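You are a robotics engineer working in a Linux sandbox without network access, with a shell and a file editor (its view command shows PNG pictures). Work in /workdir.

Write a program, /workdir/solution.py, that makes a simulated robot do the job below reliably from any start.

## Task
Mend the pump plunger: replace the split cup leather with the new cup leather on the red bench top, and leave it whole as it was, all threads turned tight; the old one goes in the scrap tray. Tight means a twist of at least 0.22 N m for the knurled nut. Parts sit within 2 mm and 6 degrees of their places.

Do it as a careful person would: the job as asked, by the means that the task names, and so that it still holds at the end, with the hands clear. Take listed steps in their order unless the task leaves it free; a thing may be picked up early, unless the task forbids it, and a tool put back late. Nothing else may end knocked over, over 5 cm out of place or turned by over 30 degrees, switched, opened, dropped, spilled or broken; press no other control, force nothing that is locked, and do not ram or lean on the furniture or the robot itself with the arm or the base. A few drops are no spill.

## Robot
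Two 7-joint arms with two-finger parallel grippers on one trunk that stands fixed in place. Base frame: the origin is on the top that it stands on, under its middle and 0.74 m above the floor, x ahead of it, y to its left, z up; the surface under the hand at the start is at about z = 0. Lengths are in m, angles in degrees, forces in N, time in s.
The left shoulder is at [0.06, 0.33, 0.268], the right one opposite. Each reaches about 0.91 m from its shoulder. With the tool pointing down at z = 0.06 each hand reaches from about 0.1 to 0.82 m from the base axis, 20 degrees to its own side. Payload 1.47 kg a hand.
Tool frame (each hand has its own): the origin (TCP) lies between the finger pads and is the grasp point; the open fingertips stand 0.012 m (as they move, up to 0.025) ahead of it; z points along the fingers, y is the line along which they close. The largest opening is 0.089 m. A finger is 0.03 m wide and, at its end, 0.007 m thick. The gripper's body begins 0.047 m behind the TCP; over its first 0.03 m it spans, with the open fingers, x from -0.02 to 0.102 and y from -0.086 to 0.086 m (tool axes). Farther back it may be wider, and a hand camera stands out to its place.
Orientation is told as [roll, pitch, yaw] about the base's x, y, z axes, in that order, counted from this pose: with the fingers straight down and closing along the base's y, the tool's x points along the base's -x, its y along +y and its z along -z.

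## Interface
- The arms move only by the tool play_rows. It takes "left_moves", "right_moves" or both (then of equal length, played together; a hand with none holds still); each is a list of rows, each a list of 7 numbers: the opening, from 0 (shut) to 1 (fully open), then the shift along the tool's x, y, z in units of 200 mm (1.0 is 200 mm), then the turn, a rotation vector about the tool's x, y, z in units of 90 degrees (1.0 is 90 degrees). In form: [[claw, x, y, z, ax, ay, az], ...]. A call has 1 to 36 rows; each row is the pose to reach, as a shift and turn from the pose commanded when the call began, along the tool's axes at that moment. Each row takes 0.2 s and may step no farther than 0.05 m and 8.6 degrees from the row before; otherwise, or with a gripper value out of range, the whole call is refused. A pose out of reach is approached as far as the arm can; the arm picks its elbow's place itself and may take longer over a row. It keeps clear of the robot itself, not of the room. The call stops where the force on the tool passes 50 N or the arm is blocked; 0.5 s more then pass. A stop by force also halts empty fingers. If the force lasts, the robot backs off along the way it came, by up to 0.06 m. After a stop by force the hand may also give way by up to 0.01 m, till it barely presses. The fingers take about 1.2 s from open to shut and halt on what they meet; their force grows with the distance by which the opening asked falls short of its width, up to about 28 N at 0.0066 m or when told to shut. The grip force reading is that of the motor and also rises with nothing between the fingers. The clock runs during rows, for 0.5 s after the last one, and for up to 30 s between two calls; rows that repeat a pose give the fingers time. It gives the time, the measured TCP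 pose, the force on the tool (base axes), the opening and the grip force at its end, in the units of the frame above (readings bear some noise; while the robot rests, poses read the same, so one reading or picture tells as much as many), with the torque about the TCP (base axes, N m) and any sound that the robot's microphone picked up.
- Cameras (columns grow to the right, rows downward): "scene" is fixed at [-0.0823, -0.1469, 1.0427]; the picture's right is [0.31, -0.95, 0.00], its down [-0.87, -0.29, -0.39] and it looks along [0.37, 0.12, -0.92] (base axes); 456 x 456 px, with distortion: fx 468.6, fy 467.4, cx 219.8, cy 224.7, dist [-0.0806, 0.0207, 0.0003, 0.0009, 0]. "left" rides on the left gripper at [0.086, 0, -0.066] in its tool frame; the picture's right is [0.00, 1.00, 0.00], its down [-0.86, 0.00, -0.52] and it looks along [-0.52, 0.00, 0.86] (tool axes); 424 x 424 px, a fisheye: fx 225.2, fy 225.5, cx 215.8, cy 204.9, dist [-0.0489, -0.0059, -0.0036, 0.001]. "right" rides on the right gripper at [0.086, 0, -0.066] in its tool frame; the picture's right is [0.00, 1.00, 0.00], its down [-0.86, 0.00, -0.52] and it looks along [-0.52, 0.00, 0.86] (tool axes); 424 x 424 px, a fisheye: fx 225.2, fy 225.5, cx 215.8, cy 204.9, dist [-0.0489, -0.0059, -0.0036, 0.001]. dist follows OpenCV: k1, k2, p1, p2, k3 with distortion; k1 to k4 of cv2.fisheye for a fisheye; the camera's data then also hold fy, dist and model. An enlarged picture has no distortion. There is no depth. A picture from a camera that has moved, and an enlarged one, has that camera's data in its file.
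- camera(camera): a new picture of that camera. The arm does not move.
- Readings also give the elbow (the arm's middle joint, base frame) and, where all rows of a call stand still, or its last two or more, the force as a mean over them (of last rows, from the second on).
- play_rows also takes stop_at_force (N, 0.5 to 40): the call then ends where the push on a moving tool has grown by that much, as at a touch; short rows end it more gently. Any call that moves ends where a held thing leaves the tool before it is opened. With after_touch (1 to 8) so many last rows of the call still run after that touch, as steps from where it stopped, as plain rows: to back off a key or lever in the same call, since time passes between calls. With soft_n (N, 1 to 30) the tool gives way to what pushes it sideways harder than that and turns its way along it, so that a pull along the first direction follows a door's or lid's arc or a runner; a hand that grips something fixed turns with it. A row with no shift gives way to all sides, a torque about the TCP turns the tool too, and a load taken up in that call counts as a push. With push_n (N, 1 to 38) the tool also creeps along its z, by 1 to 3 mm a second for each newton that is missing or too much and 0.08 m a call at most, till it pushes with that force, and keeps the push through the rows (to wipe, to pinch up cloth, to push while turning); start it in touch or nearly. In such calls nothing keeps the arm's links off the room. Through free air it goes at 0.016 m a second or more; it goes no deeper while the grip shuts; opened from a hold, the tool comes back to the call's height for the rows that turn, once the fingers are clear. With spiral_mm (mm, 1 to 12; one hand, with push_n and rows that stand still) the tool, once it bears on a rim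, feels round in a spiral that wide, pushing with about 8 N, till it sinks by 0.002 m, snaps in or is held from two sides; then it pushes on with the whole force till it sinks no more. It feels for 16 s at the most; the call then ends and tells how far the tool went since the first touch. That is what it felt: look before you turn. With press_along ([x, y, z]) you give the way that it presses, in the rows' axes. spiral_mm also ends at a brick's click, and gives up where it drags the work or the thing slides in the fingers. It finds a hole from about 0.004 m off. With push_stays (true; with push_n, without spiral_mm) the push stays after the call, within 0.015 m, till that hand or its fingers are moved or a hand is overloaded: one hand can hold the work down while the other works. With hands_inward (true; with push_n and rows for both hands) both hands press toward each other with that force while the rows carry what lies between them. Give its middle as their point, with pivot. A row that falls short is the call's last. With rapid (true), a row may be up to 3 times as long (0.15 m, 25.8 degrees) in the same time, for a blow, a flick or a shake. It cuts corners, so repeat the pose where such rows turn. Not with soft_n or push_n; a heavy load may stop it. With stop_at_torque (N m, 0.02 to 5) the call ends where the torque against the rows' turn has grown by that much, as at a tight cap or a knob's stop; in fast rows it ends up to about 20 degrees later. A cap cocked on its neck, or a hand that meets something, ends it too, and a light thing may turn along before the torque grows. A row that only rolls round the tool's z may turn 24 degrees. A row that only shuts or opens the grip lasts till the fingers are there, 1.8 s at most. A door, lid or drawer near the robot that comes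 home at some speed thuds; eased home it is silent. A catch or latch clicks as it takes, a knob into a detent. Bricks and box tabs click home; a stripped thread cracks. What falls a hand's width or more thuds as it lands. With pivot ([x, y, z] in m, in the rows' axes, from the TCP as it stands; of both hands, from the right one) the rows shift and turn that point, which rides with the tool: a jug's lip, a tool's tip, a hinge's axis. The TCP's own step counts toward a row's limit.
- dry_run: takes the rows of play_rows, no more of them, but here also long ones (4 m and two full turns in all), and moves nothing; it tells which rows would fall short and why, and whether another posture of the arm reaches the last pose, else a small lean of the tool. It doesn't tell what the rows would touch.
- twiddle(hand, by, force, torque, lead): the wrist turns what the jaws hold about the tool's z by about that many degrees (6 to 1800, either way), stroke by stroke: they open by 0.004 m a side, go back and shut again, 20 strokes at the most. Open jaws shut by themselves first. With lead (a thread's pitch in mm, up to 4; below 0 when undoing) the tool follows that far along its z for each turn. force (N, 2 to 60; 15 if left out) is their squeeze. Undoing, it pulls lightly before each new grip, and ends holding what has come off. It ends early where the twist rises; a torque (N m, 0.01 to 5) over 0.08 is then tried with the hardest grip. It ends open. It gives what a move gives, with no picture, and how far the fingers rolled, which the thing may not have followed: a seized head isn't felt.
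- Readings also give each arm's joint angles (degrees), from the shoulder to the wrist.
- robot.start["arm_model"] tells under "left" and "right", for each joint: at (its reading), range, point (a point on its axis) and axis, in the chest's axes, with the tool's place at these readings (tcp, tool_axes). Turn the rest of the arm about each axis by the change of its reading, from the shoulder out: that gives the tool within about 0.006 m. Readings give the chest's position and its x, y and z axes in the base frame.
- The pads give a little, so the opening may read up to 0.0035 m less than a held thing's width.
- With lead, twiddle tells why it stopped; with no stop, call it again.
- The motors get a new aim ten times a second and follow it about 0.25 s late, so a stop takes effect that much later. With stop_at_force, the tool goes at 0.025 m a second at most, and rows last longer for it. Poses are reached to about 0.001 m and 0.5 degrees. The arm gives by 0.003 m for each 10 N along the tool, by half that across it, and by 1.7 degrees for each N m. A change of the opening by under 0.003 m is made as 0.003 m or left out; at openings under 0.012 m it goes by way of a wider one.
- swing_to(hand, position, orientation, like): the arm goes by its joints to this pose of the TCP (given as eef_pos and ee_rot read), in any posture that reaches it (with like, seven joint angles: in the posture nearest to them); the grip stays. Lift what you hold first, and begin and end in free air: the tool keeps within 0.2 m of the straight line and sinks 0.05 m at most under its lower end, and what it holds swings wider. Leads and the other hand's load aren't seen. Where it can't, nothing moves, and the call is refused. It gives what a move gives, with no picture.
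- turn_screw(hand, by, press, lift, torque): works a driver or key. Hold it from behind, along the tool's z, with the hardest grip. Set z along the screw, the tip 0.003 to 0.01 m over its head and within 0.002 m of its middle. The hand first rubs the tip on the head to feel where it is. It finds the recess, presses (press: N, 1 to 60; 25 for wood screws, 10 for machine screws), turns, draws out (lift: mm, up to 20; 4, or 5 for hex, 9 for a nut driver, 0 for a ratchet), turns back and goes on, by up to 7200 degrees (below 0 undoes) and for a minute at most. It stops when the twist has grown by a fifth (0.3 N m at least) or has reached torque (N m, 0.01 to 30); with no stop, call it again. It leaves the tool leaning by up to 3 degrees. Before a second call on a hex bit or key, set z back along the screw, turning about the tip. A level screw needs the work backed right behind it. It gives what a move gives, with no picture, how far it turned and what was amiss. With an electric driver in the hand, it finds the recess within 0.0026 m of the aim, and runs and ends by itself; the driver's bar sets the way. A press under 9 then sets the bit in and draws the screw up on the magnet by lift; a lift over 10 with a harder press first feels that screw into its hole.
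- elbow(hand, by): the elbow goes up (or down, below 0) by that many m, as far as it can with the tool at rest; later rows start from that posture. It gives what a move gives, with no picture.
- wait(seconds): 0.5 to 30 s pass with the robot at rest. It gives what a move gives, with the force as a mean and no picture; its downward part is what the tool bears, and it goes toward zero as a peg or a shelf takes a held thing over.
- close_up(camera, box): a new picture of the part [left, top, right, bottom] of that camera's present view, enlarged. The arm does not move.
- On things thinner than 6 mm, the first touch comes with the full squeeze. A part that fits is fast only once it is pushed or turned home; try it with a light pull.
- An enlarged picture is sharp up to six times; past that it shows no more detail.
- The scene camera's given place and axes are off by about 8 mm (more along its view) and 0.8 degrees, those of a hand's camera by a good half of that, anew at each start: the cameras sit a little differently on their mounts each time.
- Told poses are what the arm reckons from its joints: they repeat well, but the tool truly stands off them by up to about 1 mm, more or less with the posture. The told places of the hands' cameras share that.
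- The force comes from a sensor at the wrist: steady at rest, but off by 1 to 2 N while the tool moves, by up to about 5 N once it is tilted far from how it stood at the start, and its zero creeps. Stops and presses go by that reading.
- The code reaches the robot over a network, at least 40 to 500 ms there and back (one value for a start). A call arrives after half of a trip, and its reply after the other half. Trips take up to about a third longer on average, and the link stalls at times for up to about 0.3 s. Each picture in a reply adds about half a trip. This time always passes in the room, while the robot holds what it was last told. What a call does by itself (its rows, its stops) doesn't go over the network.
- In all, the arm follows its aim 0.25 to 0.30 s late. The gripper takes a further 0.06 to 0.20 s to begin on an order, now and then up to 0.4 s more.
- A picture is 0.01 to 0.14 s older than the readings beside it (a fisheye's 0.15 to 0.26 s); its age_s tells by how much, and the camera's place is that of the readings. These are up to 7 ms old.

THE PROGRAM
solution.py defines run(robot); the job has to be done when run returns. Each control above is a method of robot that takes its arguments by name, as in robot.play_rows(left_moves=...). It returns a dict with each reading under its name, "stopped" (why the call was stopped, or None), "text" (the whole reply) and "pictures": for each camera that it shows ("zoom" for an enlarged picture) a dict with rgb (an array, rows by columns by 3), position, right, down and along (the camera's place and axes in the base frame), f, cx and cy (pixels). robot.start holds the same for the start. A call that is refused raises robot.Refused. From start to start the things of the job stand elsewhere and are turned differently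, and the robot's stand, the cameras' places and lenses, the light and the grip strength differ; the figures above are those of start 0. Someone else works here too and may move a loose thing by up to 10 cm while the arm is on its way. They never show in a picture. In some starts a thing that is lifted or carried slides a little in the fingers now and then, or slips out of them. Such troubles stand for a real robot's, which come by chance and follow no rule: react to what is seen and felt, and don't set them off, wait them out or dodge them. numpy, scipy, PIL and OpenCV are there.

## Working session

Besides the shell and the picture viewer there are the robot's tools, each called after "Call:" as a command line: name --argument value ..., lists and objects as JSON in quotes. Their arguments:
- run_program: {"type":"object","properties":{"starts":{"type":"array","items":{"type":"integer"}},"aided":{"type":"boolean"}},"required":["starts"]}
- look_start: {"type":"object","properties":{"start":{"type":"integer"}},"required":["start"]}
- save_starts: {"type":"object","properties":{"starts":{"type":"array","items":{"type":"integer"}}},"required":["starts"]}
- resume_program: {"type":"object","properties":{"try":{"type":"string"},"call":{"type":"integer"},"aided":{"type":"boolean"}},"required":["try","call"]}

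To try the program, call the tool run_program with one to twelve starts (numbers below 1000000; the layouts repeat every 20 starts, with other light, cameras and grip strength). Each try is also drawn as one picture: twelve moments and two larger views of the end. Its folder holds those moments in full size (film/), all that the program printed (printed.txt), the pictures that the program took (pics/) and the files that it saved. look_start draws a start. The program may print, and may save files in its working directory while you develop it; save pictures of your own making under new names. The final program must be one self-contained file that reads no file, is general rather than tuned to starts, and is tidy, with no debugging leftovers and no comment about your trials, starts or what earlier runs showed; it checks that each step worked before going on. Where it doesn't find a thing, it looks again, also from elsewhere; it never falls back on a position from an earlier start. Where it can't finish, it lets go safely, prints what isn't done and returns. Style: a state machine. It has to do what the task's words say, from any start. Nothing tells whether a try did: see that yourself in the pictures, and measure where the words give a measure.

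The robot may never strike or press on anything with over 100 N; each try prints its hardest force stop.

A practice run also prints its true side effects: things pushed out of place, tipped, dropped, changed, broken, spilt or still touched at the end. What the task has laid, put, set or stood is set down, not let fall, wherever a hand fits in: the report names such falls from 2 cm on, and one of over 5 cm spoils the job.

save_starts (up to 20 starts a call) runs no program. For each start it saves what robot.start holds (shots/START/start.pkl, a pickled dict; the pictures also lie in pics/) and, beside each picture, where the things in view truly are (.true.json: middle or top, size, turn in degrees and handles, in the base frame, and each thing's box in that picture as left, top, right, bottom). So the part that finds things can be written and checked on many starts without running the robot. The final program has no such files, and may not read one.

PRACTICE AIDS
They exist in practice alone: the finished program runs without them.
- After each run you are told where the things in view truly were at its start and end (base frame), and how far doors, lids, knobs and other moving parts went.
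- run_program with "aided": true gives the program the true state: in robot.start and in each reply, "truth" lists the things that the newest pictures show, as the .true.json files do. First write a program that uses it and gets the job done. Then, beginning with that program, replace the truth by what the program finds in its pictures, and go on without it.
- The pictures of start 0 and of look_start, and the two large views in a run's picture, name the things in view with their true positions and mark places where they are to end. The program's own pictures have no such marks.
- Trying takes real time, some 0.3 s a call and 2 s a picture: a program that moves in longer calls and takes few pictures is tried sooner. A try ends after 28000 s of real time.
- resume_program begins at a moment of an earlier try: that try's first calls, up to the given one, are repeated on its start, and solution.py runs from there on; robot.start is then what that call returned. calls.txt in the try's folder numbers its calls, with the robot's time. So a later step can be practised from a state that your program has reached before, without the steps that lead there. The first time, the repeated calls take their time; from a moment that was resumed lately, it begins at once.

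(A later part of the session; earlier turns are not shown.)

```bash
cd /workdir; cat src/b_arm.py
```

```text
# ---------------------------------------------------------------- the hand and the room it needs

FULL_OPENING, FINGER_WIDTH = 0.0887, 0.03


def tool_axes(roll_pitch_yaw):
    return Rotation.from_euler("xyz", roll_pitch_yaw, degrees=True).as_matrix() @ np.diag([-1.0, 1.0, -1.0])


def fingertip(opening):
    """How far the fingertips stand ahead of the TCP; they swing forward as they shut."""
    return np.sqrt(0.055 ** 2 - (0.0355 - (FULL_OPENING - opening) / 2) ** 2) - 0.030


@dataclass(frozen=True)
class Pose:
    """A pose of the TCP. The yaw is not wrapped; a lean about the closing line raises the camera."""
    place: np.ndarray
    yaw: float
    lean: float = 0.0
    roll: float = 0.0

    @property
    def angles(self):
        return np.array([self.yaw, self.lean, self.roll], float)

    @cached_property
    def axes(self):
        return tool_axes(self.angles[::-1])

    def at_height(self, height):
        return replace(self, place=np.r_[self.place[:2], height])

    def raised(self, rise, turn=0.0):
        return replace(self, place=self.place + rise * UP, yaw=self.yaw + turn)

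    def shifted(self, shift):
        """Moved along its own axes."""
        return replace(self, place=self.place + self.axes @ shift)

    def path_to(self, goal, step, turn):
        shift, change = goal.place - self.place, goal.angles - self.angles
        count = int(np.ceil(max(np.linalg.norm(shift) / step, np.linalg.norm(change) / turn, 1e-6)))
        return [Pose(self.place + share * shift, *(self.angles + share * change))
                for share in np.arange(1, count + 1) / count]


def hand_shape(opening):
    """Points on the fingers, the body, the camera and the wrist, in the tool frame."""
    fingers = [(x, side * (opening / 2 + outward), z)
               for z, thickness in ((fingertip(opening), 0.007), (0, 0.012), (-0.02, 0.022), (-0.04, 0.04))
               for x, side, outward in product((-0.015, 0, 0.015), (-1, 1), (0, thickness))]
    body = product((-0.02, 0, 0.02), np.linspace(-0.086, 0.086, 9), (-0.047,))
    camera = product(np.linspace(0.04, 0.104, 4), np.linspace(-0.045, 0.045, 5), (-0.047, -0.1))
    wrist = [(*0.046 * direction(angle), z) for angle in range(0, 360, 30) for z in (-0.077, -0.15, -0.23)]
    return np.array([*fingers, *body, *camera, *wrist])


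@dataclass(frozen=True)
class Solid:
    """An upright block on a rounded rectangle. Its front may lean back by so much for each m of height."""
    middle: np.ndarray
    height: float
    radius: float = 0.0
    size: tuple = (0.0, 0.0)
    yaw: float = 0.0
    lean: float = 0.0

    def gap(self, points):
        cos, sin = direction(self.yaw)
        x, y, z = np.moveaxis(points - np.r_[self.middle[:2], 0], -1, 0)
        u, v = x * cos + y * sin, y * cos - x * sin
        along = np.maximum(u - self.size[0] / 2, (self.lean * z - u - self.size[0] / 2) / np.hypot(1, self.lean))
        across = abs(v) - self.size[1] / 2
        flat = np.hypot(np.maximum(along, 0), np.maximum(across, 0)) + np.minimum(np.maximum(along, across), 0)
        return np.maximum(flat - self.radius, z - self.height)


def clearance(solids, points):
    return np.min([solid.gap(points) for solid in solids], axis=0)


def room_at(poses, shape, solids):
    """For each pose, how far the shape that the tool carries is from the nearest solid."""
    return clearance(solids, np.array([pose.place + shape @ pose.axes.T for pose in poses])).min(1)


# ---------------------------------------------------------------- an arm

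class Dropped(Exception):
    """What the hand held has left it."""


class Blocked(Exception):
    """The arm met something, or has no way to its goal."""


class Stuck(Exception):
    """The job cannot be finished."""


class Arm:
    """Moves one arm between poses. Rows count from the commanded pose, so that is kept track of."""

    def __init__(self, robot, hand):
        self.robot, self.hand = robot, hand
        self.side = 1 if hand == "left" else -1
        self.reply = robot.start
        self.shoulder = np.array(robot.start["arm_model"][hand]["point"][0][:2])
        self.opening = FULL_OPENING
        self.holding = None         # the gap between the fingers, while they hold something
        self.in_hand = None         # how that lies, in the tool frame
        self.mount, self.bench_hue = np.zeros(6), None
        self.pose = self.commanded_place = self.commanded_axes = None
        self.take_measured_pose(self.yaw_at(self.place(), 0))
        self.first_view = View(robot.start["pictures"][hand], self.place(), self.axes(), self.mount, np.zeros(2))

    def read(self, name):
        return np.array(self.reply[f"{self.hand}_{name}"])

    def place(self):
        return self.read("eef_pos")

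    def axes(self):
        return tool_axes(self.read("ee_rot"))

    def reach_to(self, place):
        return distance(place, self.shoulder)

    def reaches(self, pose):
        """Whether the pose is neither too far from the shoulder nor too close to it."""
        return self.reach_to(pose.shifted((0, 0, -0.25)).place) > 0.172 and self.reach_to(pose.place) < 0.74

    def awkwardness(self, place):
        """A cost for working at this place, at the end of the reach or close to either shoulder."""
        reach, from_other = self.reach_to(place), distance(place, self.shoulder * (1, -1))
        return (2 * max(0.28 - reach, reach - 0.52, 0) + (0 if 0.175 < reach < 0.68 else 0.5)
                + 6 * max(0.27 - from_other, 0))

    def yaw_at(self, place, twist):
        """The yaw at this place with the wrist so far from its middle, where the camera points outward."""
        return bearing(place[:2] - self.shoulder) + 180 + twist

    def twist_of(self, pose):
        return pose.yaw - self.yaw_at(pose.place, 0)

    def take_pose(self, pose):
        self.pose, self.commanded_place, self.commanded_axes = pose, pose.place, pose.axes

    def take_measured_pose(self, rough_yaw):
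        yaw, *leans = self.read("ee_rot")[::-1]
        self.take_pose(Pose(self.place(), rough_yaw + wrap(yaw - rough_yaw), *(lean * (abs(lean) > 4) for lean in leans)))
        self.commanded_axes = self.axes()

    def rows(self, path):
        axes = self.commanded_axes
        return [[*(pose.place - self.commanded_place) @ axes / 0.2,
                 *Rotation.from_matrix(axes.T @ pose.axes).as_rotvec(degrees=True) / 90] for pose in path]

    def moves(self, rows):
        return {f"{self.hand}_moves": [[self.opening / FULL_OPENING, *map(float, row)] for row in rows]}

    def play(self, rows, path, **guards):
        """Plays the rows that lead along this path. False if a guard ended them."""
        self.reply = self.robot.play_rows(**self.moves(rows), **guards)
        stopped, short = self.reply["stopped"], "out of reach" in self.reply["text"]
        guarded = bool(stopped) and "asked" in stopped
        if stopped or short:
            nearest = min(path, key=lambda pose: np.linalg.norm(pose.place - self.place())
                          + MM * abs(wrap(pose.yaw - self.read("ee_rot")[2])))
            self.take_measured_pose(nearest.yaw)
            if guarded and "as far along" in stopped:
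                self.take_pose(nearest.at_height(self.place()[2]))
        self.check_load()
        if (stopped or short) and not guarded:
            raise Blocked(stopped or "a pose is out of reach")
        return not guarded

    def follow(self, path, **guards):
        """Moves through the poses, one to a row. False if a guard ended the move."""
        for first in range(0, len(path), 36):
            piece = path[first:first + 36]
            if not self.play(self.rows(piece), piece, **guards):
                return False
            self.take_pose(piece[-1])
        return True

    def go(self, goal, step=0.03, turn=8, rest=0, **guards):
        return self.follow(self.pose.path_to(goal, step, turn) + [goal] * rest, **guards)

    def roll(self, angle, rest=0, **guards):
        """Only rolls the upright tool, which may be done in longer rows."""
        path = self.pose.path_to(self.pose.raised(0, angle), 1, 23) + [self.pose.raised(0, angle)] * rest
        if not self.play([[0, 0, 0, 0, 0, (self.pose.yaw - pose.yaw) / 90] for pose in path], path, **guards):
            return False
        self.pose = path[-1]
        self.commanded_axes = self.commanded_axes @ Rotation.from_euler("z", -angle, degrees=True).as_matrix()
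        return True

    def trim(self):
        """In free air: lets the next move make up a part of what the tool is off."""
        off = Rotation.from_matrix(self.commanded_axes.T @ self.axes()).as_rotvec()
        self.commanded_axes = self.commanded_axes @ Rotation.from_rotvec(0.3 * off).as_matrix()
        self.commanded_place = self.commanded_place + 0.3 * (self.place() - self.commanded_place)

    def check_load(self):
        if self.holding and ("left the tool" in self.reply["text"] or self.read("finger_gap") < self.holding - 6 * MM):
            self.holding = None
            raise Dropped

    def can_follow(self, poses):
        for step, turn in ((0.05, 15), (0.1, 45)):
            path = [pose for a, b in zip([self.pose, *poses], poses) for pose in a.path_to(b, step, turn)]
            if len(path) <= 36:
                break
        return "fall short" not in self.robot.dry_run(**self.moves(self.rows(path)))["text"]

    def swing(self, goal):
        """Goes by the joints, ending with the elbow up. A rolled tool is to point across at the other arm."""
        joints = [-self.side * bearing(goal.place[:2] - self.shoulder), -30, 0, 125, 0, 85,
                  self.side * self.twist_of(goal)]
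        if goal.roll:
            joints = [10, -40, 5, 165, 105, 77, -45 - goal.lean]
        self.reply = self.robot.swing_to(hand=self.hand, position=goal.place.tolist(), like=np.array(joints).tolist(),
                                         orientation=wrap(goal.angles[::-1]).tolist())
        if self.reply["stopped"]:
            self.take_measured_pose(self.yaw_at(self.place(), 0))
        else:
            self.take_pose(goal)
        self.check_load()
        if self.reply["stopped"]:
            raise Blocked(self.reply["stopped"])

    def keep_elbow_up(self):
        if abs(self.read("joint angles")[2]) > 30:
            self.reply = self.robot.elbow(hand=self.hand, by=0.3)
            self.check_load()

    def open(self, opening):
        opening = min(opening, FULL_OPENING)
        if opening != self.opening:
            self.opening, self.holding = opening, None
            self.reply = self.robot.play_rows(**self.moves([[0] * 6]))

    def shut_on(self, width):
        """Shuts the fingers; true if they now hold something of this width."""
        self.open(0.0)
        if -5 * MM < self.read("finger_gap") - width < 3 * MM:
            self.holding = float(self.read("finger_gap"))
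        return bool(self.holding)

    def view_of(self, picture):
        view = View(picture, self.place(), self.axes(), self.mount, self.bench_hue)
        self.bench_hue = view.bench_hue
        return view

    def picture(self):
        return self.view_of(self.robot.camera(camera=self.hand)["pictures"][self.hand])

    def close_up(self, places, radius):
        """An enlarged picture that shows so much round each of the places."""
        first = self.first_view
        corners = np.array([place + radius * np.r_[direction(angle), rise]
                            for place in places for angle in range(0, 360, 45) for rise in (-0.25, 0.25)])
        pixels = first.project(first.tcp + (corners - self.place()) @ self.axes() @ first.tool_axes.T)
        half = int(np.clip(np.ptp(pixels, axis=0).max() / 2 + 4, 36, 150))
        middle = np.clip((pixels.min(0) + pixels.max(0)) / 2, half, len(first.picture["rgb"]) - 1 - half).astype(int)
        reply = self.robot.close_up(camera=self.hand, box=np.r_[middle - half, middle + half].tolist())
        return self.view_of(reply["pictures"]["zoom"])
```

```bash
cd /workdir; sed -n 1,430p src/c_job.py
```

```text
# ---------------------------------------------------------------- the bench

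# The plunger from the bottom up: each part and the height of its foot.
STACK = ((LEATHER, 0.056), (SPACER, 0.072), (LEATHER, 0.086), (FOLLOWER, 0.102), (WASHER, 0.117), (NUT, 0.121))
HOVER = 0.045       # the hand comes so high over its goal, and goes on by touch
SLIDE = 0.01        # a part may slide so far in the fingers


@dataclass(eq=False)
class Part:
    kind: Kind
    seat: float         # the height of its foot on the rod
    lie: Lie = None     # how it lies off the rod, or where it was last seen

    @property
    def width(self):
        return 2 * self.kind.radius

    @property
    def flat_on_bench(self):
        return self.lie.tilt == 0 and self.lie.middle[2] == self.kind.height / 2

    @property
    def rod_grip(self):
        """The height of the TCP over its foot when it is gripped on the rod."""
        return fingertip(self.width) + (-1.5 if self.kind is WASHER else 2.5) * MM


class Bench:
    """What is known to stand on the bench, and where that leaves room for the hands."""

    def __init__(self, rod, tray, leaflet, shoulders):
        self.rod, self.tray, self.leaflet, self.shoulders = rod, tray, leaflet, shoulders
        self.back = tray[1] - 90    # the bearing away from the front edge
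        self.stack = [Part(kind, seat) for kind, seat in STACK]
        self.loose = []             # parts that lie at known places
        ends = [leaflet[0] + side * LEAFLET_WIDTH / 2 * direction(leaflet[1] + 90) for side in (-1, 1)]
        self.sure_area = Delaunay([rod, tray[0], *ends, *shoulders])

    def fixtures(self, arm):
        """What a hand keeps away from: the robot's stand, the leaflet and the room behind that."""
        foot, yaw = self.leaflet
        middle = foot + direction(yaw) * LEAFLET_DEPTH / 2
        behind = self.rod + direction(self.back) * ((middle - self.rod) @ direction(self.back) + 0.62)
        return [Solid(np.zeros(2), 0.1, 0.075), Solid(np.zeros(2), 1, 0.05),
                *(Solid(place, 0.35, 0.11 if arm.reach_to(place) else 0.065) for place in self.shoulders),
                Solid(middle, LEAFLET_HEIGHT, 0.003, (LEAFLET_DEPTH, LEAFLET_WIDTH), yaw, LEAFLET_LEAN),
                Solid(behind, 2, 0, (1, 4), self.back)]

    def workpieces(self):
        """The plunger in its vise on its board, and the walls of the tray."""
        top = self.stack[-1].seat + self.stack[-1].kind.height if self.stack else 0.06
        middle, yaw = self.tray
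        length, width = TRAY_SIZE
        walls = [Solid(middle + direction(yaw + turn) * across / 2, TRAY_HEIGHT, 0.002, (0, along), yaw + turn)
                 for turn, across, along in zip((0, 90, 180, 270), (length, width) * 2, (width, length) * 2)]
        return [Solid(self.rod, ROD_TOP, ROD_RADIUS), Solid(self.rod, top, LEATHER.radius),
                Solid(self.rod, 0.05, 0, (0.08, 0.07), self.back), Solid(self.rod, 0.014, 0, (0.1, 0.15), self.back),
                *walls]

    def lying(self, but=None):
        return [Solid(part.lie.middle, part.lie.middle[2] + part.kind.half_height(part.lie.axis), part.kind.radius)
                for part in self.loose if part is not but]

    def solids(self, arm, but=None):
        return [*self.fixtures(arm), *self.workpieces(), *self.lying(but)]

    def in_tray(self, lie):
        middle, yaw = self.tray
        return Solid(middle, TRAY_HEIGHT + 5 * MM, 0, np.subtract(TRAY_SIZE, 0.03), yaw).gap(lie.middle) < 0

    def could_be(self, kind, lie):
        """Whether a lost part could lie so: on something, and not where a known part is."""
        lowest = lie.middle[2] - kind.half_height(lie.axis)
        known = [part.lie.middle for part in self.loose]
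        known += [part.kind.standing(self.rod, part.seat).middle for part in self.stack if part.kind.hue == kind.hue]
        return (-8 * MM < lowest < (ROD_TOP + 5 * MM if distance(lie.middle, self.rod) < 0.06 else 0.035)
                and all(np.linalg.norm(lie.middle - middle) > 0.012 for middle in known))

    def in_sight(self, arm, view, points):
        """For each point: whether it is over free bench, and not hidden behind the plunger."""
        free = clearance([*self.fixtures(arm)[:2], *self.fixtures(arm)[-2:], *self.lying()], points * (1, 1, 0)) > 5 * MM
        for height in (0.07, 0.1, 0.13):
            share = (height - points[..., 2:]) / (view.position[2] - points[..., 2:])
            sight = points + share * (view.position - points)
            free &= np.linalg.norm(sight[..., :2] - self.rod, axis=-1) > 0.03
        return free

    def free_spots(self, arms):
        """Places for a part on the bench, those near the rod and easy for these arms first."""
        spots = Plan(self.rod, (0.36, 0.36), 0.02).points(0).reshape(-1, 3)
        others = [replace(solid, radius=0.045) for solid in self.lying()]
        solids = [replace(solid, height=1) for solid in (*self.fixtures(arms[0]), *self.workpieces(), *others)]
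        spots = spots[(self.sure_area.find_simplex(spots[:, :2]) >= 0) & (clearance(solids, spots) > 0.045)]
        return sorted(spots, key=lambda spot: distance(spot, self.rod) + sum(arm.awkwardness(spot) for arm in set(arms)))

    def ranked(self, arm, options, opening, margin, but=None):
        """Of pairs of a pose and a cost, the poses in which the hand has room, best first."""
        options = [(pose, cost + (arm.twist_of(pose) / 90) ** 2) for pose, cost in options if arm.reaches(pose)]
        if not options:
            return []
        poses, costs = zip(*options)
        room = room_at(poses, hand_shape(opening), self.solids(arm, but))
        costs = costs + 0.03 / np.clip(room, 2 * MM, 0.03) + np.maximum(2 - room / MM, 0)
        return [poses[k] for k in np.argsort(costs) if room[k] > margin]

    def grips(self, arm, part, opening, misses):
        """Poses for gripping a loose part across its width, best first; those like the misses come late."""
        lie, kind = part.lie, part.kind
        floor = max(lie.middle[2] - kind.half_height(lie.axis) - 2 * MM, 0)
        depth = lie.middle[2] - floor - (0.3 if kind is WASHER else 2.5) * MM
        options = []
        for twist, lean in product(range(-160, 161, 10), (0, 15, -15, 28, -28, 40)):
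            centred = Pose(lie.middle, arm.yaw_at(lie.middle, twist), lean)
            _, across, along = lie.axis @ centred.axes
            cos, sin = direction(lean)
            for offset in np.array([0, 5, -5, 10, -10]) * MM:
                beyond = min((depth - offset * sin - FINGER_WIDTH / 2 * abs(sin)) / cos, 10.5 * MM)
                if abs(across) < 0.1 and beyond + abs(along) * kind.height / 2 > min(0.6 * kind.height, 9 * MM):
                    cost = (5 * (lean != 0) + abs(lean) / 10 + abs(offset) / (2 * MM)
                            + sum(10 * (abs(wrap(centred.yaw - miss.yaw)) < 25) for miss in misses))
                    options.append((centred.shifted((-offset, 0, beyond - fingertip(part.width))), cost))
        return self.ranked(arm, options, opening, -5 * MM, but=part)

    def lays(self, arm, part, spot, opening, margin):
        """Poses for setting the held part down at the spot as level as may be, best first."""
        held = arm.in_hand
        slant = (np.degrees(np.arctan2(held.axis[0], -held.axis[2])) + 60) % 180 - 60
        level = float(np.clip(slant, -28, 55)) if abs(slant) > 4 else 0.0
        options = []
        for twist, lean in product(range(-120, 121, 10), (level, level - 15, level + 15)):
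            pose = Pose(spot, arm.yaw_at(spot, twist), lean).shifted(-held.middle)
            pose = pose.raised(part.kind.half_height(pose.axes @ held.axis))
            tips = pose.shifted((-np.sign(lean) * FINGER_WIDTH / 2, 0, fingertip(part.width))).place[2]
            if -28 <= lean <= 55 and abs(slant - lean) < 45:
                options.append((pose.raised(max(spot[2] - tips, 0)), 10 * (lean != level)))
        return self.ranked(arm, options, opening, margin)

    def route(self, arm, part, goal):
        """Corners of the lowest clear way to the goal: up, across and down; None if there is none."""
        start, solids = arm.pose, self.solids(arm)
        shape = hand_shape(part.width if arm.holding else arm.opening)
        if arm.holding:
            foot = arm.in_hand.middle + (0, 0, part.kind.half_height(arm.in_hand.axis) + SLIDE)
            rim = [foot + part.kind.radius * np.r_[direction(angle), 0] for angle in range(0, 360, 30)]
            shape = np.vstack([shape, rim, foot])
        if room_at([goal], shape, solids)[0] < 2 * MM:
            return None
        lowest = max(start.place[2], goal.place[2])
        for height in sorted({max(lowest, level) for level in (0, 0.1, 0.13, 0.17, 0.18, 0.19, 0.21, 0.26, 0.33)}):
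            for via in ([], [Pose(np.r_[self.rod, height], arm.yaw_at(self.rod, 0))]):
                corners = [start.at_height(height), *via, goal.at_height(height)]
                across = [pose for a, b in zip(corners, corners[1:]) for pose in a.path_to(b, 0.015, 10)]
                ends = min(room_at([corners[0], corners[-1]], shape, solids).min() - MM, 0.012)
                if room_at(across, shape, solids).min() > max(ends, 3 * MM) and all(map(arm.reaches, across)):
                    return [*corners, goal]
        return None


# ---------------------------------------------------------------- the job

PITCH, THREAD_LENGTH = 2 * MM, 8 * MM
STROKE = 100                # the wrist turns the nut from so far on one side of its middle to the other
TIGHT = 0.36                # N m, well over the 0.22 asked for
LOWEST_OVER_ROD = 0.0855    # any lower, and the palm meets the rod
WIDE, NARROW = 16 * MM, 11 * MM     # the fingers open by so much more than a part's width
OVER_PLUNGER, HIGH = 0.2, 0.38      # heights that are clear of the plunger, and of everything on the bench
GOOD_MATCH, SURE_MATCH = 0.5, 0.72


class State(Enum):
    SURVEY = auto()
    CALIBRATE = auto()
    DECIDE = auto()
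    UNSCREW = auto()
    LIFT_OFF = auto()
    PARK = auto()
    SCRAP = auto()
    SEARCH = auto()
    FETCH = auto()
    TURN_OVER = auto()
    FIT = auto()
    START_THREAD = auto()
    TIGHTEN = auto()
    INSPECT = auto()
    RECOVER = auto()
    DONE = auto()


class Mender:
    """The state machine. Each state is the method of its name, and returns the next state."""

    def __init__(self, robot):
        self.robot = robot
        self.arms = [Arm(robot, "left"), Arm(robot, "right")]
        self.worker = None      # the arm that works at the rod
        self.scrapper = None    # the arm that is to put the split leather in the tray
        self.arm = None         # the arm that is out over the bench; the other one is folded away
        self.bench = None
        self.rod_yaw = None     # the middle of the wrist's strokes at the rod
        self.goal = []          # the stack as it is to be
        self.new, self.split = Part(LEATHER, 0), None
        self.part = None        # the part that is being handled
        self.misses = []        # grips that have failed on it
        self.nut_rise = 0.0
        self.scrapped = self.tight = False
        self.visits = {}

    def run(self, state=State.SURVEY):
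        try:
            while state is not State.DONE:
                state = self.step(state)
            print("The plunger is mended.")
        except Stuck as reason:
            self.let_go()
            print(f"Stopped: {reason}. Not done: {', '.join(self.undone())}.")

    def step(self, state):
        visit = (state, self.part)
        self.visits[visit] = self.visits.get(visit, 0) + 1
        if self.visits[visit] > {State.SURVEY: 3, State.DECIDE: 40}.get(state, 12):
            raise Stuck(f"the step {state.name} keeps failing")
        try:
            return getattr(self, state.name.lower())()
        except Dropped:
            print(f"The {self.part.kind.name} left the fingers.")
            self.part.lie = self.part.kind.standing(self.arm.place())
            return State.RECOVER if self.part in self.bench.stack else State.SEARCH
        except (Blocked, self.robot.Refused) as reason:
            print(f"{state.name} was hindered: {reason}")
            return State.RECOVER

    # ------------------------------------------------------------ states

    def survey(self):
        """Finds the plunger, the tray, the leaflet and the new leather, and chooses the working arm."""
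        for arm in self.arms:
            arm.go(arm.pose.at_height(max(HIGH, arm.pose.place[2])))
        for x, y in ((0.25, 0.17), (0.32, 0.14), (0.24, 0.28)):
            for arm in sorted(self.arms, key=lambda arm: arm.side * arm.pose.place[1]):
                arm.swing(lookout(arm, x, y))
            views = [arm.picture() for arm in self.arms]
            rod, tray = find_plunger(views), find_tray(views)
            leaflet = tray and find_leaflet(views, tray[1] - 90)
            if rod is not None and leaflet:
                break
        else:
            raise Stuck("the plunger, the tray or the leaflet is not to be seen")
        self.bench = Bench(rod, tray, leaflet, [arm.shoulder for arm in self.arms])
        any(self.spot_level(arm, view, self.new, GOOD_MATCH) for arm, view in zip(self.arms, views))
        places = [rod, rod, tray[0], *(part.lie.middle for part in self.bench.loose)]
        self.worker = self.scrapper = min(self.arms, key=lambda arm: sum(map(arm.awkwardness, places)))
        self.arm = self.other(self.worker)
        self.fold(self.worker)
        return State.CALIBRATE

    def calibrate(self):
        """Learns where the rod is and how each camera sits, and which leather is the split one."""
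        self.calibrate_camera()
        self.use(self.worker)
        if not self.calibrate_camera():
            return State.SURVEY
        self.tell_leathers_apart()
        return State.DECIDE

    def decide(self):
        stack = self.bench.stack
        if stack != self.goal[:len(stack)]:
            self.part = stack[-1]
            return State.UNSCREW if self.part.kind is NUT else State.LIFT_OFF
        if not self.scrapped:
            self.part = self.split
        elif stack != self.goal:
            self.part = self.goal[len(stack)]
        else:
            self.part = stack[-1]
            return State.INSPECT if self.tight else State.TIGHTEN
        return State.FETCH if self.part in self.bench.loose else State.SEARCH

    def unscrew(self):
        """Turns the nut off under a light pull, so that it stays in the fingers when the thread ends."""
        arm = self.use(self.worker)
        self.tight = False
        self.come_to_nut(-STROKE)
        for _ in range(14):
            self.grip_nut(-STROKE)
            rise = PITCH * 2 * STROKE / 360
            arm.go(arm.pose.raised(rise + 0.5 * MM))
            arm.roll(2 * STROKE)
            self.nut_rise = min(self.nut_rise + rise, THREAD_LENGTH)
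            if self.nut_rise == THREAD_LENGTH and not self.thread_holds():
                self.bench.stack.pop()
                return self.draw_off()
            arm.open(self.part.width + WIDE)
        raise Stuck("the nut does not come off")

    def lift_off(self):
        """Takes the top part off the rod."""
        arm, part = self.use(self.worker), self.part
        grip = self.over_rod(max(part.seat + part.rod_grip, LOWEST_OVER_ROD))
        arm.open(part.width + WIDE)
        self.travel(grip.at_height(0.17))
        if not (arm.go(grip, stop_at_force=8) and arm.shut_on(part.width)):
            return State.RECOVER
        self.bench.stack.pop()
        arm.in_hand = part.kind.standing(self.bench.rod, part.seat).seen_from(grip)
        return self.draw_off()

    def park(self):
        """Sets the held part down on a free piece of the bench."""
        arm, part, bench = self.arm, self.part, self.bench
        for spot in bench.free_spots([arm, self.scrapper if part is self.split else self.worker]):
            stance = self.first_in_reach(bench.lays(arm, part, spot, part.width + WIDE, 12 * MM)[:2])
            if stance is None:
                continue
            if self.set_down(stance, WIDE):
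                bench.loose.append(part)
                return State.DECIDE
            bench.loose.append(Part(SPACER, 0, SPACER.standing(spot)))
            return State.PARK
        raise Stuck(f"there is no free place for the {part.kind.name}")

    def scrap(self):
        """Sets the split leather down in the tray, and looks whether it lies there."""
        arm, part, bench = self.arm, self.part, self.bench
        floor = np.r_[bench.tray[0], TRAY_FLOOR]
        stance = self.first_in_reach(bench.lays(arm, part, floor, part.width + NARROW, 2 * MM)[:16])
        if stance is None:
            self.scrapper = self.other(arm)
            return State.PARK
        self.set_down(stance, NARROW)
        for twist in (arm.twist_of(stance), 0, 90, -90):
            tray = self.look_from(floor, twist, 0) and find_tray([arm.picture()], floor[:2], (0.22, 0.22))
            if tray:
                bench.tray = tray
                break
        else:
            raise Stuck("the tray is not to be seen")
        if arm.holding:
            return State.SCRAP
        lie, match = fit_level(arm.close_up([part.lie.middle], part.kind.radius + 15 * MM), part.kind, part.lie, 14)
        self.scrapped = match > GOOD_MATCH and bench.in_tray(lie)
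        return State.DECIDE

    def search(self):
        """Looks for a part that is not where it was thought to be, from one place after another."""
        part, bench = self.part, self.bench
        if part in bench.loose:
            bench.loose.remove(part)
        self.back_out()
        self.arm.open(FULL_OPENING)
        last_seen = bench.rod if part.lie is None else part.lie.middle[:2]
        if distance(last_seen, bench.rod) < 0.04 and self.is_seated():
            bench.stack.append(part)
            self.nut_rise = THREAD_LENGTH
            return State.UNSCREW if part.kind is NUT else State.LIFT_OFF
        looks = [(last_seen, twist) for twist in np.roll((0, 100, -100), self.visits[State.SEARCH, part] - 1)]
        looks += [(last_seen + 0.17 * direction(angle), 0) for angle in range(30, 360, 60)]
        for arm in (self.arm, self.other(self.arm)):
            self.use(arm).open(FULL_OPENING)
            for site, twist in looks:
                if self.look_from(site, twist, 0.08):
                    view = arm.picture()
                    if self.spot_level(arm, view, part, SURE_MATCH) or self.spot_fallen(view, site):
                        return State.DECIDE if part.flat_on_bench else State.FETCH
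        raise Stuck(f"the {part.kind.name} is not to be found")

    def fetch(self):
        """Picks the part up from where it lies, after a last look at it."""
        part, stance = self.part, self.choose_grip()
        if stance is None:
            if part is not self.split or not self.bench.in_tray(part.lie):
                raise Stuck(f"no hand can get at the {part.kind.name}")
            self.scrapped = True
            return State.DECIDE
        arm, thought = self.arm, part.lie
        self.travel(stance.raised(HOVER), rest=2)
        if not self.look_again():
            self.misses.append(stance)
            return State.SEARCH
        shift = part.lie.middle - thought.middle
        if abs(part.lie.axis @ thought.axis) < 0.985 or np.linalg.norm(shift) > 8 * MM:
            return State.FETCH
        stance = replace(stance, place=stance.place + shift)
        self.misses.append(stance)
        arm.go(stance.raised(HOVER - 0.01))
        arm.go(stance, stop_at_force=6)
        if arm.pose.place[2] > stance.place[2] + 5 * MM or not arm.shut_on(part.width):
            return State.SEARCH
        self.bench.loose.remove(part)
        arm.in_hand = part.lie.seen_from(arm.pose)
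        if not arm.go(arm.pose.raised(0.02), rest=1, stop_at_force=15):
            return State.SEARCH
        self.misses = []
        if part is self.split:
            return State.SCRAP if arm is self.scrapper else State.PARK
        if arm.in_hand.axis[2] > 0.95:
            return State.TURN_OVER
        return State.FIT if arm is self.worker and part.flat_on_bench and not stance.lean else State.PARK

    def turn_over(self):
        """Passes a part that is upside down to the other hand, which takes it from the far side."""
        part, giver, taker = self.part, self.arm, self.other(self.arm)
        meeting = np.array([0.28, -0.1 * direction(self.bench.back)[1], 0.3])
        give = Pose(meeting, 180, 45, giver.side * 90).shifted(-giver.in_hand.middle)
        take = Pose(meeting, 180, -45, taker.side * 90).shifted((0, 0, 8 * MM - fingertip(part.width)))
        self.travel(ready(giver))
        try:
            giver.swing(give)
            taker.open(part.width + WIDE)
            taker.swing(take.shifted((0, 0, -0.07)))
            if taker.go(take, stop_at_force=8) and taker.shut_on(part.width):
                taker.in_hand = giver.in_hand.carried_to(give).seen_from(take)
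                self.arm = taker
        finally:
            idle = self.other(self.arm)
            idle.open(part.width + WIDE)
            if idle.pose.roll:
                idle.go(idle.pose.shifted((0, 0, -0.07)))
                self.fold(idle)
            self.arm.swing(ready(self.arm))
        return State.PARK

    def fit(self):
        """Measures how the part is held, brings it over the rod and feels it down to its seat."""
        arm, part = self.arm, self.part
        nudge = np.zeros(3)
        for angle in (0, 180, 90, 270, 45, 225, 135, 315):
```

```bash
cd /workdir; sed -n 430,850p src/c_job.py; cat devtail.py
```

```text
        for angle in (0, 180, 90, 270, 45, 225, 135, 315):
            square = self.measure_held()
            if not self.on_rod():
                if not square:
                    break
                self.travel(self.bore_at(ROD_TOP + part.kind.bore_foot + SLIDE + 7 * MM))
            if part.kind is NUT:
                return State.START_THREAD
            if self.slide_down(nudge):
                arm.open(part.width + WIDE)
                arm.go(arm.pose.at_height(0.17))
                part.lie = part.kind.standing(self.bench.rod, part.seat)
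                if not self.is_seated():
                    return State.SEARCH
                self.bench.stack.append(part)
                return State.DECIDE
            arm.go(arm.pose.raised(3 * MM), rest=2)
            nudge = np.r_[MM * direction(angle), 0]
        return self.draw_off()

    def start_thread(self):
        """Sets the nut on the end of the thread and turns it until the thread holds it."""
        arm, nut = self.arm, self.part
        start = self.bore_at(nut.seat + THREAD_LENGTH)
        arm.follow(arm.pose.path_to(start.raised(4 * MM), 3 * MM, 8)
                   + start.raised(4 * MM).path_to(start.raised(-2.5 * MM), 0.6 * MM, 8), stop_at_force=3)
        if -2.4 * MM < arm.pose.place[2] - start.place[2] < 1.2 * MM:
            arm.go(arm.pose.raised(-0.5 * MM))
            self.nut_rise = THREAD_LENGTH
            if self.turn_nut(8, 0.2) and self.thread_holds():
                arm.open(nut.width + WIDE)
                self.bench.stack.append(nut)
                return State.TIGHTEN
        self.draw_off()
        arm.go(arm.pose.raised(SLIDE + 5 * MM), rest=2)
        return State.FIT if self.visits[State.START_THREAD, nut] % 3 else State.PARK

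    def tighten(self):
        """Runs the nut down, and turns it on in small steps until the twist is reached."""
        arm = self.use(self.worker)
        self.come_to_nut(STROKE)
        for _ in range(16):
            self.grip_nut(STROKE)
            while self.stroke_left() > 5 and not self.tight:
                self.tight = not self.turn_nut(23 if self.nut_rise > PITCH else 5, 0.15) and self.wrench()
            arm.open(self.part.width + WIDE)
            if self.tight:
                return State.INSPECT
        raise Stuck("the nut does not get tight")

    def inspect(self):
        """Checks by the height of the nut that all parts are home, and takes the hand away."""
        arm = self.use(self.worker)
        rise, match = self.measure_on_rod(0, 8)
        if match < GOOD_MATCH or rise > 1.5 * MM:
            self.tight = False
            self.nut_rise = float(np.clip(rise, 0, THREAD_LENGTH))
            return State.TIGHTEN
        self.travel(arm.pose.at_height(0.3))
        return State.DONE

    def recover(self):
        """Backs out after a move that did not end as it should."""
        if not self.goal:
            return State.SURVEY
        if self.arm.holding and self.part not in self.bench.stack:
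            return self.draw_off()
        self.back_out()
        return State.SEARCH if self.part in self.bench.loose else State.DECIDE

    # ------------------------------------------------------------ looking

    def calibrate_camera(self):
        """Looks at the nut from all round. False if that does not give the camera's mount."""
        arm, bench = self.arm, self.bench
        self.rod_yaw = self.roomy_yaw()
        arm.open(FULL_OPENING)
        views, lies = [], []
        for twist, ahead, aside, height in ((0, 0, 0, 0.215), (-90, 0, 0, 0.17), (0, 0, 0, 0.17), (90, 0, 0, 0.17),
                                            (0, 0, 0.04, 0.19), (0, 0, -0.04, 0.19), (0, -0.05, 0, 0.19)):
            vantage = self.over_rod(height, twist).shifted((ahead, aside, 0))
            if not self.can_get_to(vantage, 0):
                continue
            self.travel(vantage, rest=2)
            expected = NUT.standing(bench.rod, NUT_TOP - NUT.height)
            view = arm.close_up([np.r_[bench.rod, NUT_TOP]], NUT.radius + 12 * MM)
            lie, match = fit_level(view, NUT, expected, 15, depth=10)
            if match > GOOD_MATCH:
                views.append(view)
                lies.append(lie)
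                bench.rod = np.mean([lie.middle[:2] for lie in lies], axis=0)
        if len(views) < 5:
            return False
        mount, rod, error = calibrate(views, lies)
        if error < 2:
            arm.mount, bench.rod = mount, rod
        return error < 2

    def tell_leathers_apart(self):
        """The split leather has lost the colour of the sound one. The new one is to take its place."""
        rod, stack = self.bench.rod, self.bench.stack
        self.travel(self.over_rod(0.17).shifted((0.025, 0, 0)), rest=1)
        view = self.arm.picture()
        facing = bearing(view.position[:2] - rod)

        def redness(leather):
            wall = np.array([[np.r_[rod + LEATHER.radius * direction(facing + angle), leather.seat + height]
                              for angle in range(-40, 41, 10)] for height in (5 * MM, 8 * MM)])
            return np.median(view.hues(wall).sum(-1))

        self.split = min((part for part in stack if part.kind is LEATHER), key=redness)
        self.split.kind, self.new.seat = SPLIT, self.split.seat
        self.goal = [self.new if part is self.split else part for part in stack]

    def look_from(self, site, twist, back):
        """Takes the camera to where it looks down on the site from so far back. False if it cannot."""
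        arm = self.arm
        yaw = arm.yaw_at(site, twist)
        for height, offset in product((OVER_PLUNGER, 0.3), dict.fromkeys((back, 0, -0.08))):
            outward = site[:2] - offset * direction(yaw) - arm.shoulder
            place = arm.shoulder + unit(outward) * np.clip(np.linalg.norm(outward), 0.19, 0.64)
            vantage = Pose(np.r_[place, height], yaw)
            if self.can_get_to(vantage, 0):
                self.travel(vantage, rest=2)
                return True
        return False

    def candidates(self, arm, view, kind):
        return loose_candidates(view, kind, lambda points: self.bench.in_sight(arm, view, points))

    def spot_level(self, arm, view, part, least_match):
        """Looks closely at what may be the part lying flat on the bench, and notes how it lies if it is."""
        kind = part.kind
        for place in self.candidates(arm, view, kind):
            upright = kind.standing(place)
            close = arm.close_up([upright.middle], kind.radius + 15 * MM)
            lie, match = best_of(fit_level(close, kind, lie, 12) for lie in (upright, upright.turned_over()))
            if match > least_match and self.bench.could_be(kind, lie):
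                part.lie = kind.settled(lie)
                self.bench.loose.append(part)
                return True
        return False

    def spot_fallen(self, view, site):
        """Looks for the part lying in any way, and checks what it finds from another side."""
        arm, kind, bench = self.arm, self.part.kind, self.bench
        looks = [(place, (0.008, 0.03), kind.radius + 0.02) for place in self.candidates(arm, view, kind)]
        looks.append((site, (0.008, 0.03), 0.085))
        if distance(site, bench.rod) < 0.12:
            looks.append((bench.rod, np.arange(0.055, 0.15, 0.015), 0.045))
        guesses = []
        for place, heights, radius in looks:
            places = [np.r_[place, height] for height in heights]
            close = arm.close_up(places, radius)
            guesses += [fit_loose(close, kind, lie, 1) for lie in sweep(close, kind, places)]
        guesses = [(lie, match) for lie, match in guesses if match > GOOD_MATCH and bench.could_be(kind, lie)]
        guesses = unlike(guesses, 4)
        if not guesses:
            return False
        twist = arm.twist_of(arm.pose)
        any(self.look_from(guesses[0][0].middle, other, 0.04) for other in (twist + 80, twist - 80) if abs(other) < 130)
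        checked = []
        for lie, first_match in guesses:
            lie, match = fit_loose(arm.close_up([lie.middle], kind.radius + 12 * MM), kind, lie, 8)
            if match > GOOD_MATCH and bench.could_be(kind, lie):
                checked.append((lie, first_match + match))
        if checked:
            self.part.lie = kind.settled(best_of(checked)[0])
            bench.loose.append(self.part)
        return bool(checked)

    def look_again(self):
        """Measures the loose part from close by, and which way up it is. False if it is not there."""
        part, kind = self.part, self.part.kind
        view = self.arm.close_up([part.lie.middle], kind.radius + 12 * MM)
        fit = fit_level if part.flat_on_bench else fit_loose
        lie, match = best_of(fit(view, kind, lie, 12) for lie in (part.lie, part.lie.turned_over()))
        if match > GOOD_MATCH:
            part.lie = kind.settled(lie)
        return match > GOOD_MATCH

    def measure_on_rod(self, rise, depth):
        """Looks for the part so far over its seat, give or take the depth in mm: its rise and the match."""
        arm, part = self.use(self.worker), self.part
        over = self.over_rod(0.17 if arm.pose.place[2] < 0.19 else OVER_PLUNGER)
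        self.travel(replace(over, yaw=arm.pose.yaw) if distance(arm.pose.place, over.place) < 0.01 else over, rest=2)
        expected = part.kind.standing(self.bench.rod, part.seat + rise)
        view = arm.close_up([expected.middle], part.kind.radius + 8 * MM)
        lie, match = fit_level(view, part.kind, expected, 3, depth)
        return lie.middle[2] - part.kind.height / 2 - part.seat, match

    def is_seated(self):
        """Whether the part lies on the stack; the nut, on the end of its thread."""
        expected = THREAD_LENGTH if self.part.kind is NUT else 0
        rise, match = self.measure_on_rod(expected, 3)
        return match > GOOD_MATCH and abs(rise - expected) < 2.5 * MM

    def measure_held(self):
        """Finds where the part sits in the fingers. False if it is not held squarely."""
        arm, kind = self.arm, self.part.kind
        tool = Pose(arm.place(), *arm.read("ee_rot")[::-1])
        expected = arm.in_hand.carried_to(tool)
        lie, match = fit_held(arm.close_up([expected.middle], kind.radius + 8 * MM), kind, expected)
        if match > GOOD_MATCH:
            arm.in_hand = lie.seen_from(tool)
        return match > GOOD_MATCH and lie.tilt < 2.5

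    # ------------------------------------------------------------ at the rod

    def roomy_yaw(self):
        """A yaw, near the wrist's middle, from which it can make its strokes clear of the fixtures."""
        arm, rod = self.arm, self.bench.rod

        def room(twist):
            strokes = [Pose(np.r_[rod, 0.145], arm.yaw_at(rod, twist + turn))
                       for turn in range(-STROKE - 30, STROKE + 1, 10)]
            return min(room_at(strokes, hand_shape(0.06), self.bench.fixtures(arm)).min(), 0.025)

        return arm.yaw_at(rod, max((0, 20, -20, 40, -40, 60, -60), key=room))

    def over_rod(self, height, twist=0):
        return Pose(np.r_[self.bench.rod, height], self.rod_yaw + twist)

    def bore_at(self, height):
        """The pose at which the held part is in line with the rod, its bore beginning at this height."""
        held, kind = self.arm.in_hand, self.part.kind
        bore = held.middle + held.axis * (kind.bore_foot - kind.height / 2)
        return self.over_rod(height, STROKE if kind is NUT else 0).shifted(-bore)

    def on_rod(self):
        """Whether the rod is in the bore of the held part."""
        entry = self.bore_at(ROD_TOP).place
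        return distance(self.arm.pose.place, entry) < 0.015 and self.arm.pose.place[2] < entry[2]

    def draw_off(self):
        """Lifts the held part until it is about to leave the rod."""
        arm = self.arm
        if self.on_rod() and not arm.go(arm.pose.at_height(self.bore_at(ROD_TOP).place[2]), stop_at_force=15):
            raise Blocked(f"the {self.part.kind.name} binds on the rod")
        return State.SCRAP if self.part is self.split and arm is self.scrapper else State.PARK

    def slide_down(self, nudge):
        """Lowers the held part, slowly where it may touch. True if it got to its seat."""
        arm, part = self.arm, self.part
        entry = self.bore_at(ROD_TOP)
        top, seat = entry.place[2], self.bore_at(part.seat + part.kind.bore_foot).place[2]
        path = [replace(entry, place=entry.place + nudge).at_height(arm.pose.place[2])]
        for height, step in ((top + 2 * MM, 3), (top - 4 * MM, 1), (seat + 2 * MM, 2), (seat - 2 * MM, 1)):
            height = max(height, LOWEST_OVER_ROD)
            if height < path[-1].place[2]:
                path += path[-1].path_to(path[-1].at_height(height), step * MM, 8)
        arm.follow(path, stop_at_force=4)
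        return arm.pose.place[2] < max(seat, LOWEST_OVER_ROD) + 3 * MM

    def nut_grip(self):
        return self.part.seat + self.nut_rise + self.part.rod_grip

    def come_to_nut(self, twist):
        arm = self.arm
        if distance(arm.pose.place, self.bench.rod) > 3 * MM or arm.pose.place[2] > self.nut_grip() + 5 * MM:
            arm.open(self.part.width + WIDE)
            self.travel(self.over_rod(0.18, twist))
            if not arm.go(self.over_rod(self.nut_grip(), twist), stop_at_force=8):
                raise Blocked("the fingers do not pass the nut")

    def grip_nut(self, twist):
        """Takes a new hold of the nut."""
        arm, nut = self.arm, self.part
        grip = self.over_rod(self.nut_grip(), twist)
        arm.go(replace(grip, yaw=arm.pose.yaw))
        if abs(grip.yaw - arm.pose.yaw) > 1:
            arm.roll(grip.yaw - arm.pose.yaw)
        arm.trim()
        if not arm.shut_on(nut.width):
            raise Blocked("the nut is not between the fingers")
        arm.in_hand = NUT.standing(self.bench.rod, nut.seat + self.nut_rise).seen_from(grip)

    def stroke_left(self):
        return self.arm.pose.yaw - self.rod_yaw + STROKE

    def turn_nut(self, pace, torque):
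        """Turns the held nut down its thread to the end of the stroke. False if the torque ended that."""
        arm, begin, angle = self.arm, self.arm.pose, -self.stroke_left()
        if pace > 8:
            arm.go(begin.raised(PITCH * angle / 720))
            free = arm.roll(angle, stop_at_torque=torque)
        else:
            nut, count = begin.shifted(arm.in_hand.middle), int(np.ceil(abs(angle) / pace))
            free = arm.follow([nut.raised(PITCH * turn / 360, turn).shifted(-arm.in_hand.middle)
                               for turn in np.linspace(0, angle, count + 1)[1:]], stop_at_torque=torque)
        self.nut_rise = max(self.nut_rise + PITCH * (arm.pose.yaw - begin.yaw) / 360, 0)
        return free

    def thread_holds(self):
        """Tries the held nut with a light pull."""
        return not self.arm.go(self.arm.pose.raised(6 * MM), step=MM, stop_at_force=6)

    def wrench(self):
        """Turns the seated nut on by small steps. True once it has stood the twist."""
        arm, twists, stood = self.arm, [0, 0], 0
        while self.stroke_left() > -30 and len(twists) < 40 and stood < TIGHT:
            arm.roll(-2, rest=3)
            twists.append(arm.read("moment")[2])
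            stood = max(stood, np.mean(twists[-3:]))
        return stood > 0.8 * TIGHT

    # ------------------------------------------------------------ on the bench

    def choose_grip(self):
        """Brings out an arm that can grip the part, and gives the pose; None if neither can."""
        part = self.part
        first = self.scrapper if part is self.split else self.worker
        for arm in (first, self.other(first)):
            grips = self.bench.grips(arm, part, part.width + NARROW, self.misses)
            if grips:
                self.use(arm).open(part.width + NARROW)
                stance = self.first_in_reach(grips[:10] + grips[10::8][:20])
                if stance is not None:
                    return stance
        return None

    def set_down(self, stance, spare):
        """Lowers the held part until it touches, and lets go. False if it meets something too early."""
        arm, part = self.arm, self.part
        self.travel(stance.raised(HOVER))
        near = stance.raised(SLIDE)
        arm.follow(arm.pose.path_to(near, 4 * MM, 8) + near.path_to(stance.raised(-5 * MM), 1.5 * MM, 8), stop_at_force=4)
        down = arm.pose.place[2] < near.place[2] + MM
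        if down:
            arm.open(part.width + spare)
            lie = arm.in_hand.carried_to(stance)
            floor = TRAY_FLOOR if self.bench.in_tray(lie) else 0
            part.lie = Lie(part.kind.standing(lie.middle, floor).middle, np.sign(lie.axis[2]) * UP)
        arm.go(stance.raised(HOVER))
        return down

    # ------------------------------------------------------------ getting about

    def can_get_to(self, pose, hover=HOVER):
        corners = self.bench.route(self.arm, self.part, pose.raised(hover))
        return corners is not None and self.arm.can_follow([*corners, pose])

    def first_in_reach(self, poses):
        return next(filter(self.can_get_to, poses), None)

    def travel(self, goal, rest=0):
        arm, corners = self.arm, self.bench.route(self.arm, self.part, goal)
        if corners is None:
            raise Blocked("there is no clear way")
        path = [arm.pose]
        for corner in corners:
            if np.linalg.norm(corner.place - path[-1].place) > 0.1 * MM or not np.allclose(corner.axes, path[-1].axes):
                path += [*path[-1].path_to(corner, 0.03, 8), corner]
        arm.follow(path[1:] + [goal] * max(rest - 1, len(path) == 1))
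        arm.keep_elbow_up()
        arm.trim()

    def back_out(self):
        """Lets go, and lifts the hand over the height of the plunger."""
        arm = self.arm
        if self.part is not None:
            arm.open(max(arm.opening, self.part.width + NARROW))
        if arm.pose.place[2] < OVER_PLUNGER:
            arm.go(arm.pose.at_height(OVER_PLUNGER), stop_at_force=20)

    def other(self, arm):
        return next(other for other in self.arms if other is not arm)

    def fold(self, arm):
        """Puts an arm out of the other's way, and not toward the room behind the bench."""
        if not arm.pose.roll:
            arm.go(arm.pose.at_height(max(HIGH, arm.pose.place[2])))
        outward, reach = (0, 0.2) if arm.side * self.bench.back > 20 else (40, 0.25)
        place = np.r_[arm.shoulder + reach * direction(arm.side * outward), 0.44]
        arm.swing(Pose(place, arm.yaw_at(place, arm.side * 120)))

    def use(self, arm):
        if arm is not self.arm:
            self.fold(self.arm)
            self.arm = arm
            arm.swing(ready(arm, HIGH))
        return arm

    # ------------------------------------------------------------ giving up

    def let_go(self):
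        """Sets down what the hand holds, where it can, and lifts the hand clear."""
        arm = self.arm
        try:
            if arm is not None:
                if arm.holding and self.part not in self.bench.stack:
                    arm.go(arm.pose.at_height(0.01), step=3 * MM, stop_at_force=4)
                self.back_out()
        except (Dropped, Blocked, self.robot.Refused):
            print("The hand could not be taken clear.")

    def undone(self):
        steps = (("the split leather is not in the tray", self.scrapped),
                 ("the plunger is not put together with the new leather", self.goal and self.bench.stack == self.goal),
                 ("the nut is not known to be tight", self.tight))
        return [text for text, done in steps if not done] or ["the last look at the plunger"]


def lookout(arm, x, y):
    """A pose from which the camera overlooks the bench."""
    return Pose(np.array([x, arm.side * y, HIGH]), 0 if arm.side > 0 else 360)


def ready(arm, height=0.3):
    """An easy pose, well over the bench."""
    place = np.array([0.25, arm.side * 0.14, height])
    return Pose(place, arm.yaw_at(place, 0))


def run(robot):
    Mender(robot).run()


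# ======== development logging ========
import pickle as _pk, traceback as _tb, time as _tm
_RESUME=None; _HOOK=None; _LOG=[]; _F=[None]
def _w(*a): print(*a,file=_F[0],flush=True)
class _Proxy:
    def __init__(s,r): s.r=r; s.start=r.start; s.Refused=r.Refused; s.truth=r.start.get('truth'); s.n=0
    def __getattr__(s,name):
        def f(**kw):
            s.n+=1
            try: r=getattr(s.r,name)(**kw)
            except s.Refused as e: _w(s.n,name,'REFUSED',e); _LOG.append((name,kw,{'refused':str(e)})); raise
            _LOG.append((name,kw,r))
            h=kw.get('hand') or kw.get('camera') or ('left' if 'left_moves' in kw else 'right')
            if r.get('truth'): s.truth=r['truth']
            if name=='dry_run': _w('  ',s.n,'dry',r['text'][:110].replace('\n',' ')); return r
            if 'time' not in r: _w('  ',s.n,name); return r
            x=[l[:110] for l in r['text'].split('\n') if 'heard' in l or 'out of reach' in l]
            m=_M[0]; T=''
            if m is not None and m.part is not None and r.get('truth'):
                c=[t for t in r['truth'] if t['name']==m.part.kind.name and (t['name']!='cup leather' or True)]
                if c: t=min(c,key=lambda t:np.linalg.norm(np.array(t['centre'])-r[h+'_eef_pos'])); T=f"T{t['centre']} y{t['yaw']:.0f} t{t['tilt']}"
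            g={k:v for k,v in kw.items() if k.startswith('stop')}
            _w(f"  {s.n} [{r['time']}] {'' if name=='play_rows' else name[:5]} {h[0]} p{r[h+'_eef_pos']} r{r[h+'_ee_rot']} F{r[h+'_ft_force']} Mz{r[h+'_moment'][2]} g{r[h+'_finger_gap']} j{[round(j) for j in r[h+'_joint angles']]} {T} {list(g.values()) or ''} {'STOP'+r['stopped'][14:18] if 'as far along' in (r['stopped'] or '') else (r['stopped'] or '')[:110]} {x or ''}")
            return r
        return f
_M=[None]; _FITS=[]
def _wrap(name):
    f=globals()[name]
    def g(view,kind,foot,*a,**k):
        out=f(view,kind,foot,*a,**k)
        if out[1]>0.4 or name!='fit_loose': _w('    FIT',name[4:],kind.name,np.round(out[0].middle*1e3,1).tolist(),'t',round(np.degrees(np.arccos(out[0].axis[2]))),'az',round(bearing(out[0].axis)),'exp',np.round(foot.middle*1e3,1).tolist(),'m',round(out[1],2))
        _FITS.append((_M[0].robot.n,name,kind.name,out[0].numbers,out[1],view.position.copy(),view.axes.copy(),view.tool_axes,view.tcp,view.bench_hue,view.n)); return out
    globals()[name]=g
for _n in [n for n in list(globals()) if n.startswith('fit_') and n!='fit_part']: _wrap(_n)
_vo=Arm.view_of
def _v(self,p):
    v=_vo(self,p); v.n=self.robot.n; return v
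Arm.view_of=_v
_cal=calibrate
def calibrate(v,p):
    o=_cal(v,p); _w('    CAL',np.round(o[0],2),np.round(o[1]*1e3,2),round(o[2],2)); return o
_go=Arm.follow
def _g(self,goal,*a,**k):
    o=_go(self,goal,*a,**k); e=(self.place()-self.pose.place)*1e3; r=unit(self.pose.place[:2]-self.shoulder)
    _F[0].seek(_F[0].tell()-1); _w(f" E r{e[:2]@r:.1f} t{e[1]*r[0]-e[0]*r[1]:.1f} z{e[2]:.1f}"); return o
Arm.follow=_g
_STATES={}
_CL={c.__name__:c for c in (Part,Kind,Pose,Arm,View,State,Lie,Bench)}
class _P(_pk.Pickler):
    def persistent_id(s,o):
        if isinstance(o,_Proxy): return 'robot'
        if isinstance(o,Kind): return 'K'+[n for n,v in globals().items() if v is o][0]
        if isinstance(o,type) and o.__name__ in _CL and _CL[o.__name__] is o: return 'C'+o.__name__
class _U(_pk.Unpickler):
    def persistent_load(s,p): return s.robot if p=='robot' else globals()[p[1:]]
def _dump(m,state):
    import io; b=io.BytesIO()
    keep=[(a,a.reply) for a in m.arms]
    for a in m.arms: a.reply={k:v for k,v in a.reply.items() if k not in('pictures','arm_model','truth')}
    _P(b).dump((state.name,{k:v for k,v in m.__dict__.items() if k!='visits'})); _STATES[m.robot.n]=b.getvalue()
    for a,r in keep: a.reply=r
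_step=Mender.step
def _st(self,state):
    _w(state.name,self.part.kind.name if self.part else '','@',self.robot.n); _dump(self,state); return _step(self,state)
Mender.step=_st
def run(robot):
    _F[0]=open('log.txt','w'); p=_Proxy(robot); t0=_tm.time()
    try:
        if _RESUME:
            import io,zlib,base64
            u=_U(io.BytesIO(zlib.decompress(base64.b64decode(_RESUME)))); u.robot=p; name,dd=u.load()
            m=Mender.__new__(Mender); m.__dict__.update(dd); m.visits={}; _M[0]=m; p.n=0
            if _HOOK: _HOOK(m,State[name])
            else: m.run(State[name])
        else:
            m=Mender(p); _M[0]=m; m.run()
    except Exception: print(_tb.format_exc()[-900:]); _w(_tb.format_exc())
    _w('END real',round(_tm.time()-t0))
    _pk.dump((robot.start,_LOG,_FITS),open('log.pkl','wb'))
    import zlib; open('states.pkl','wb').write(zlib.compress(_pk.dumps(_STATES)))
```

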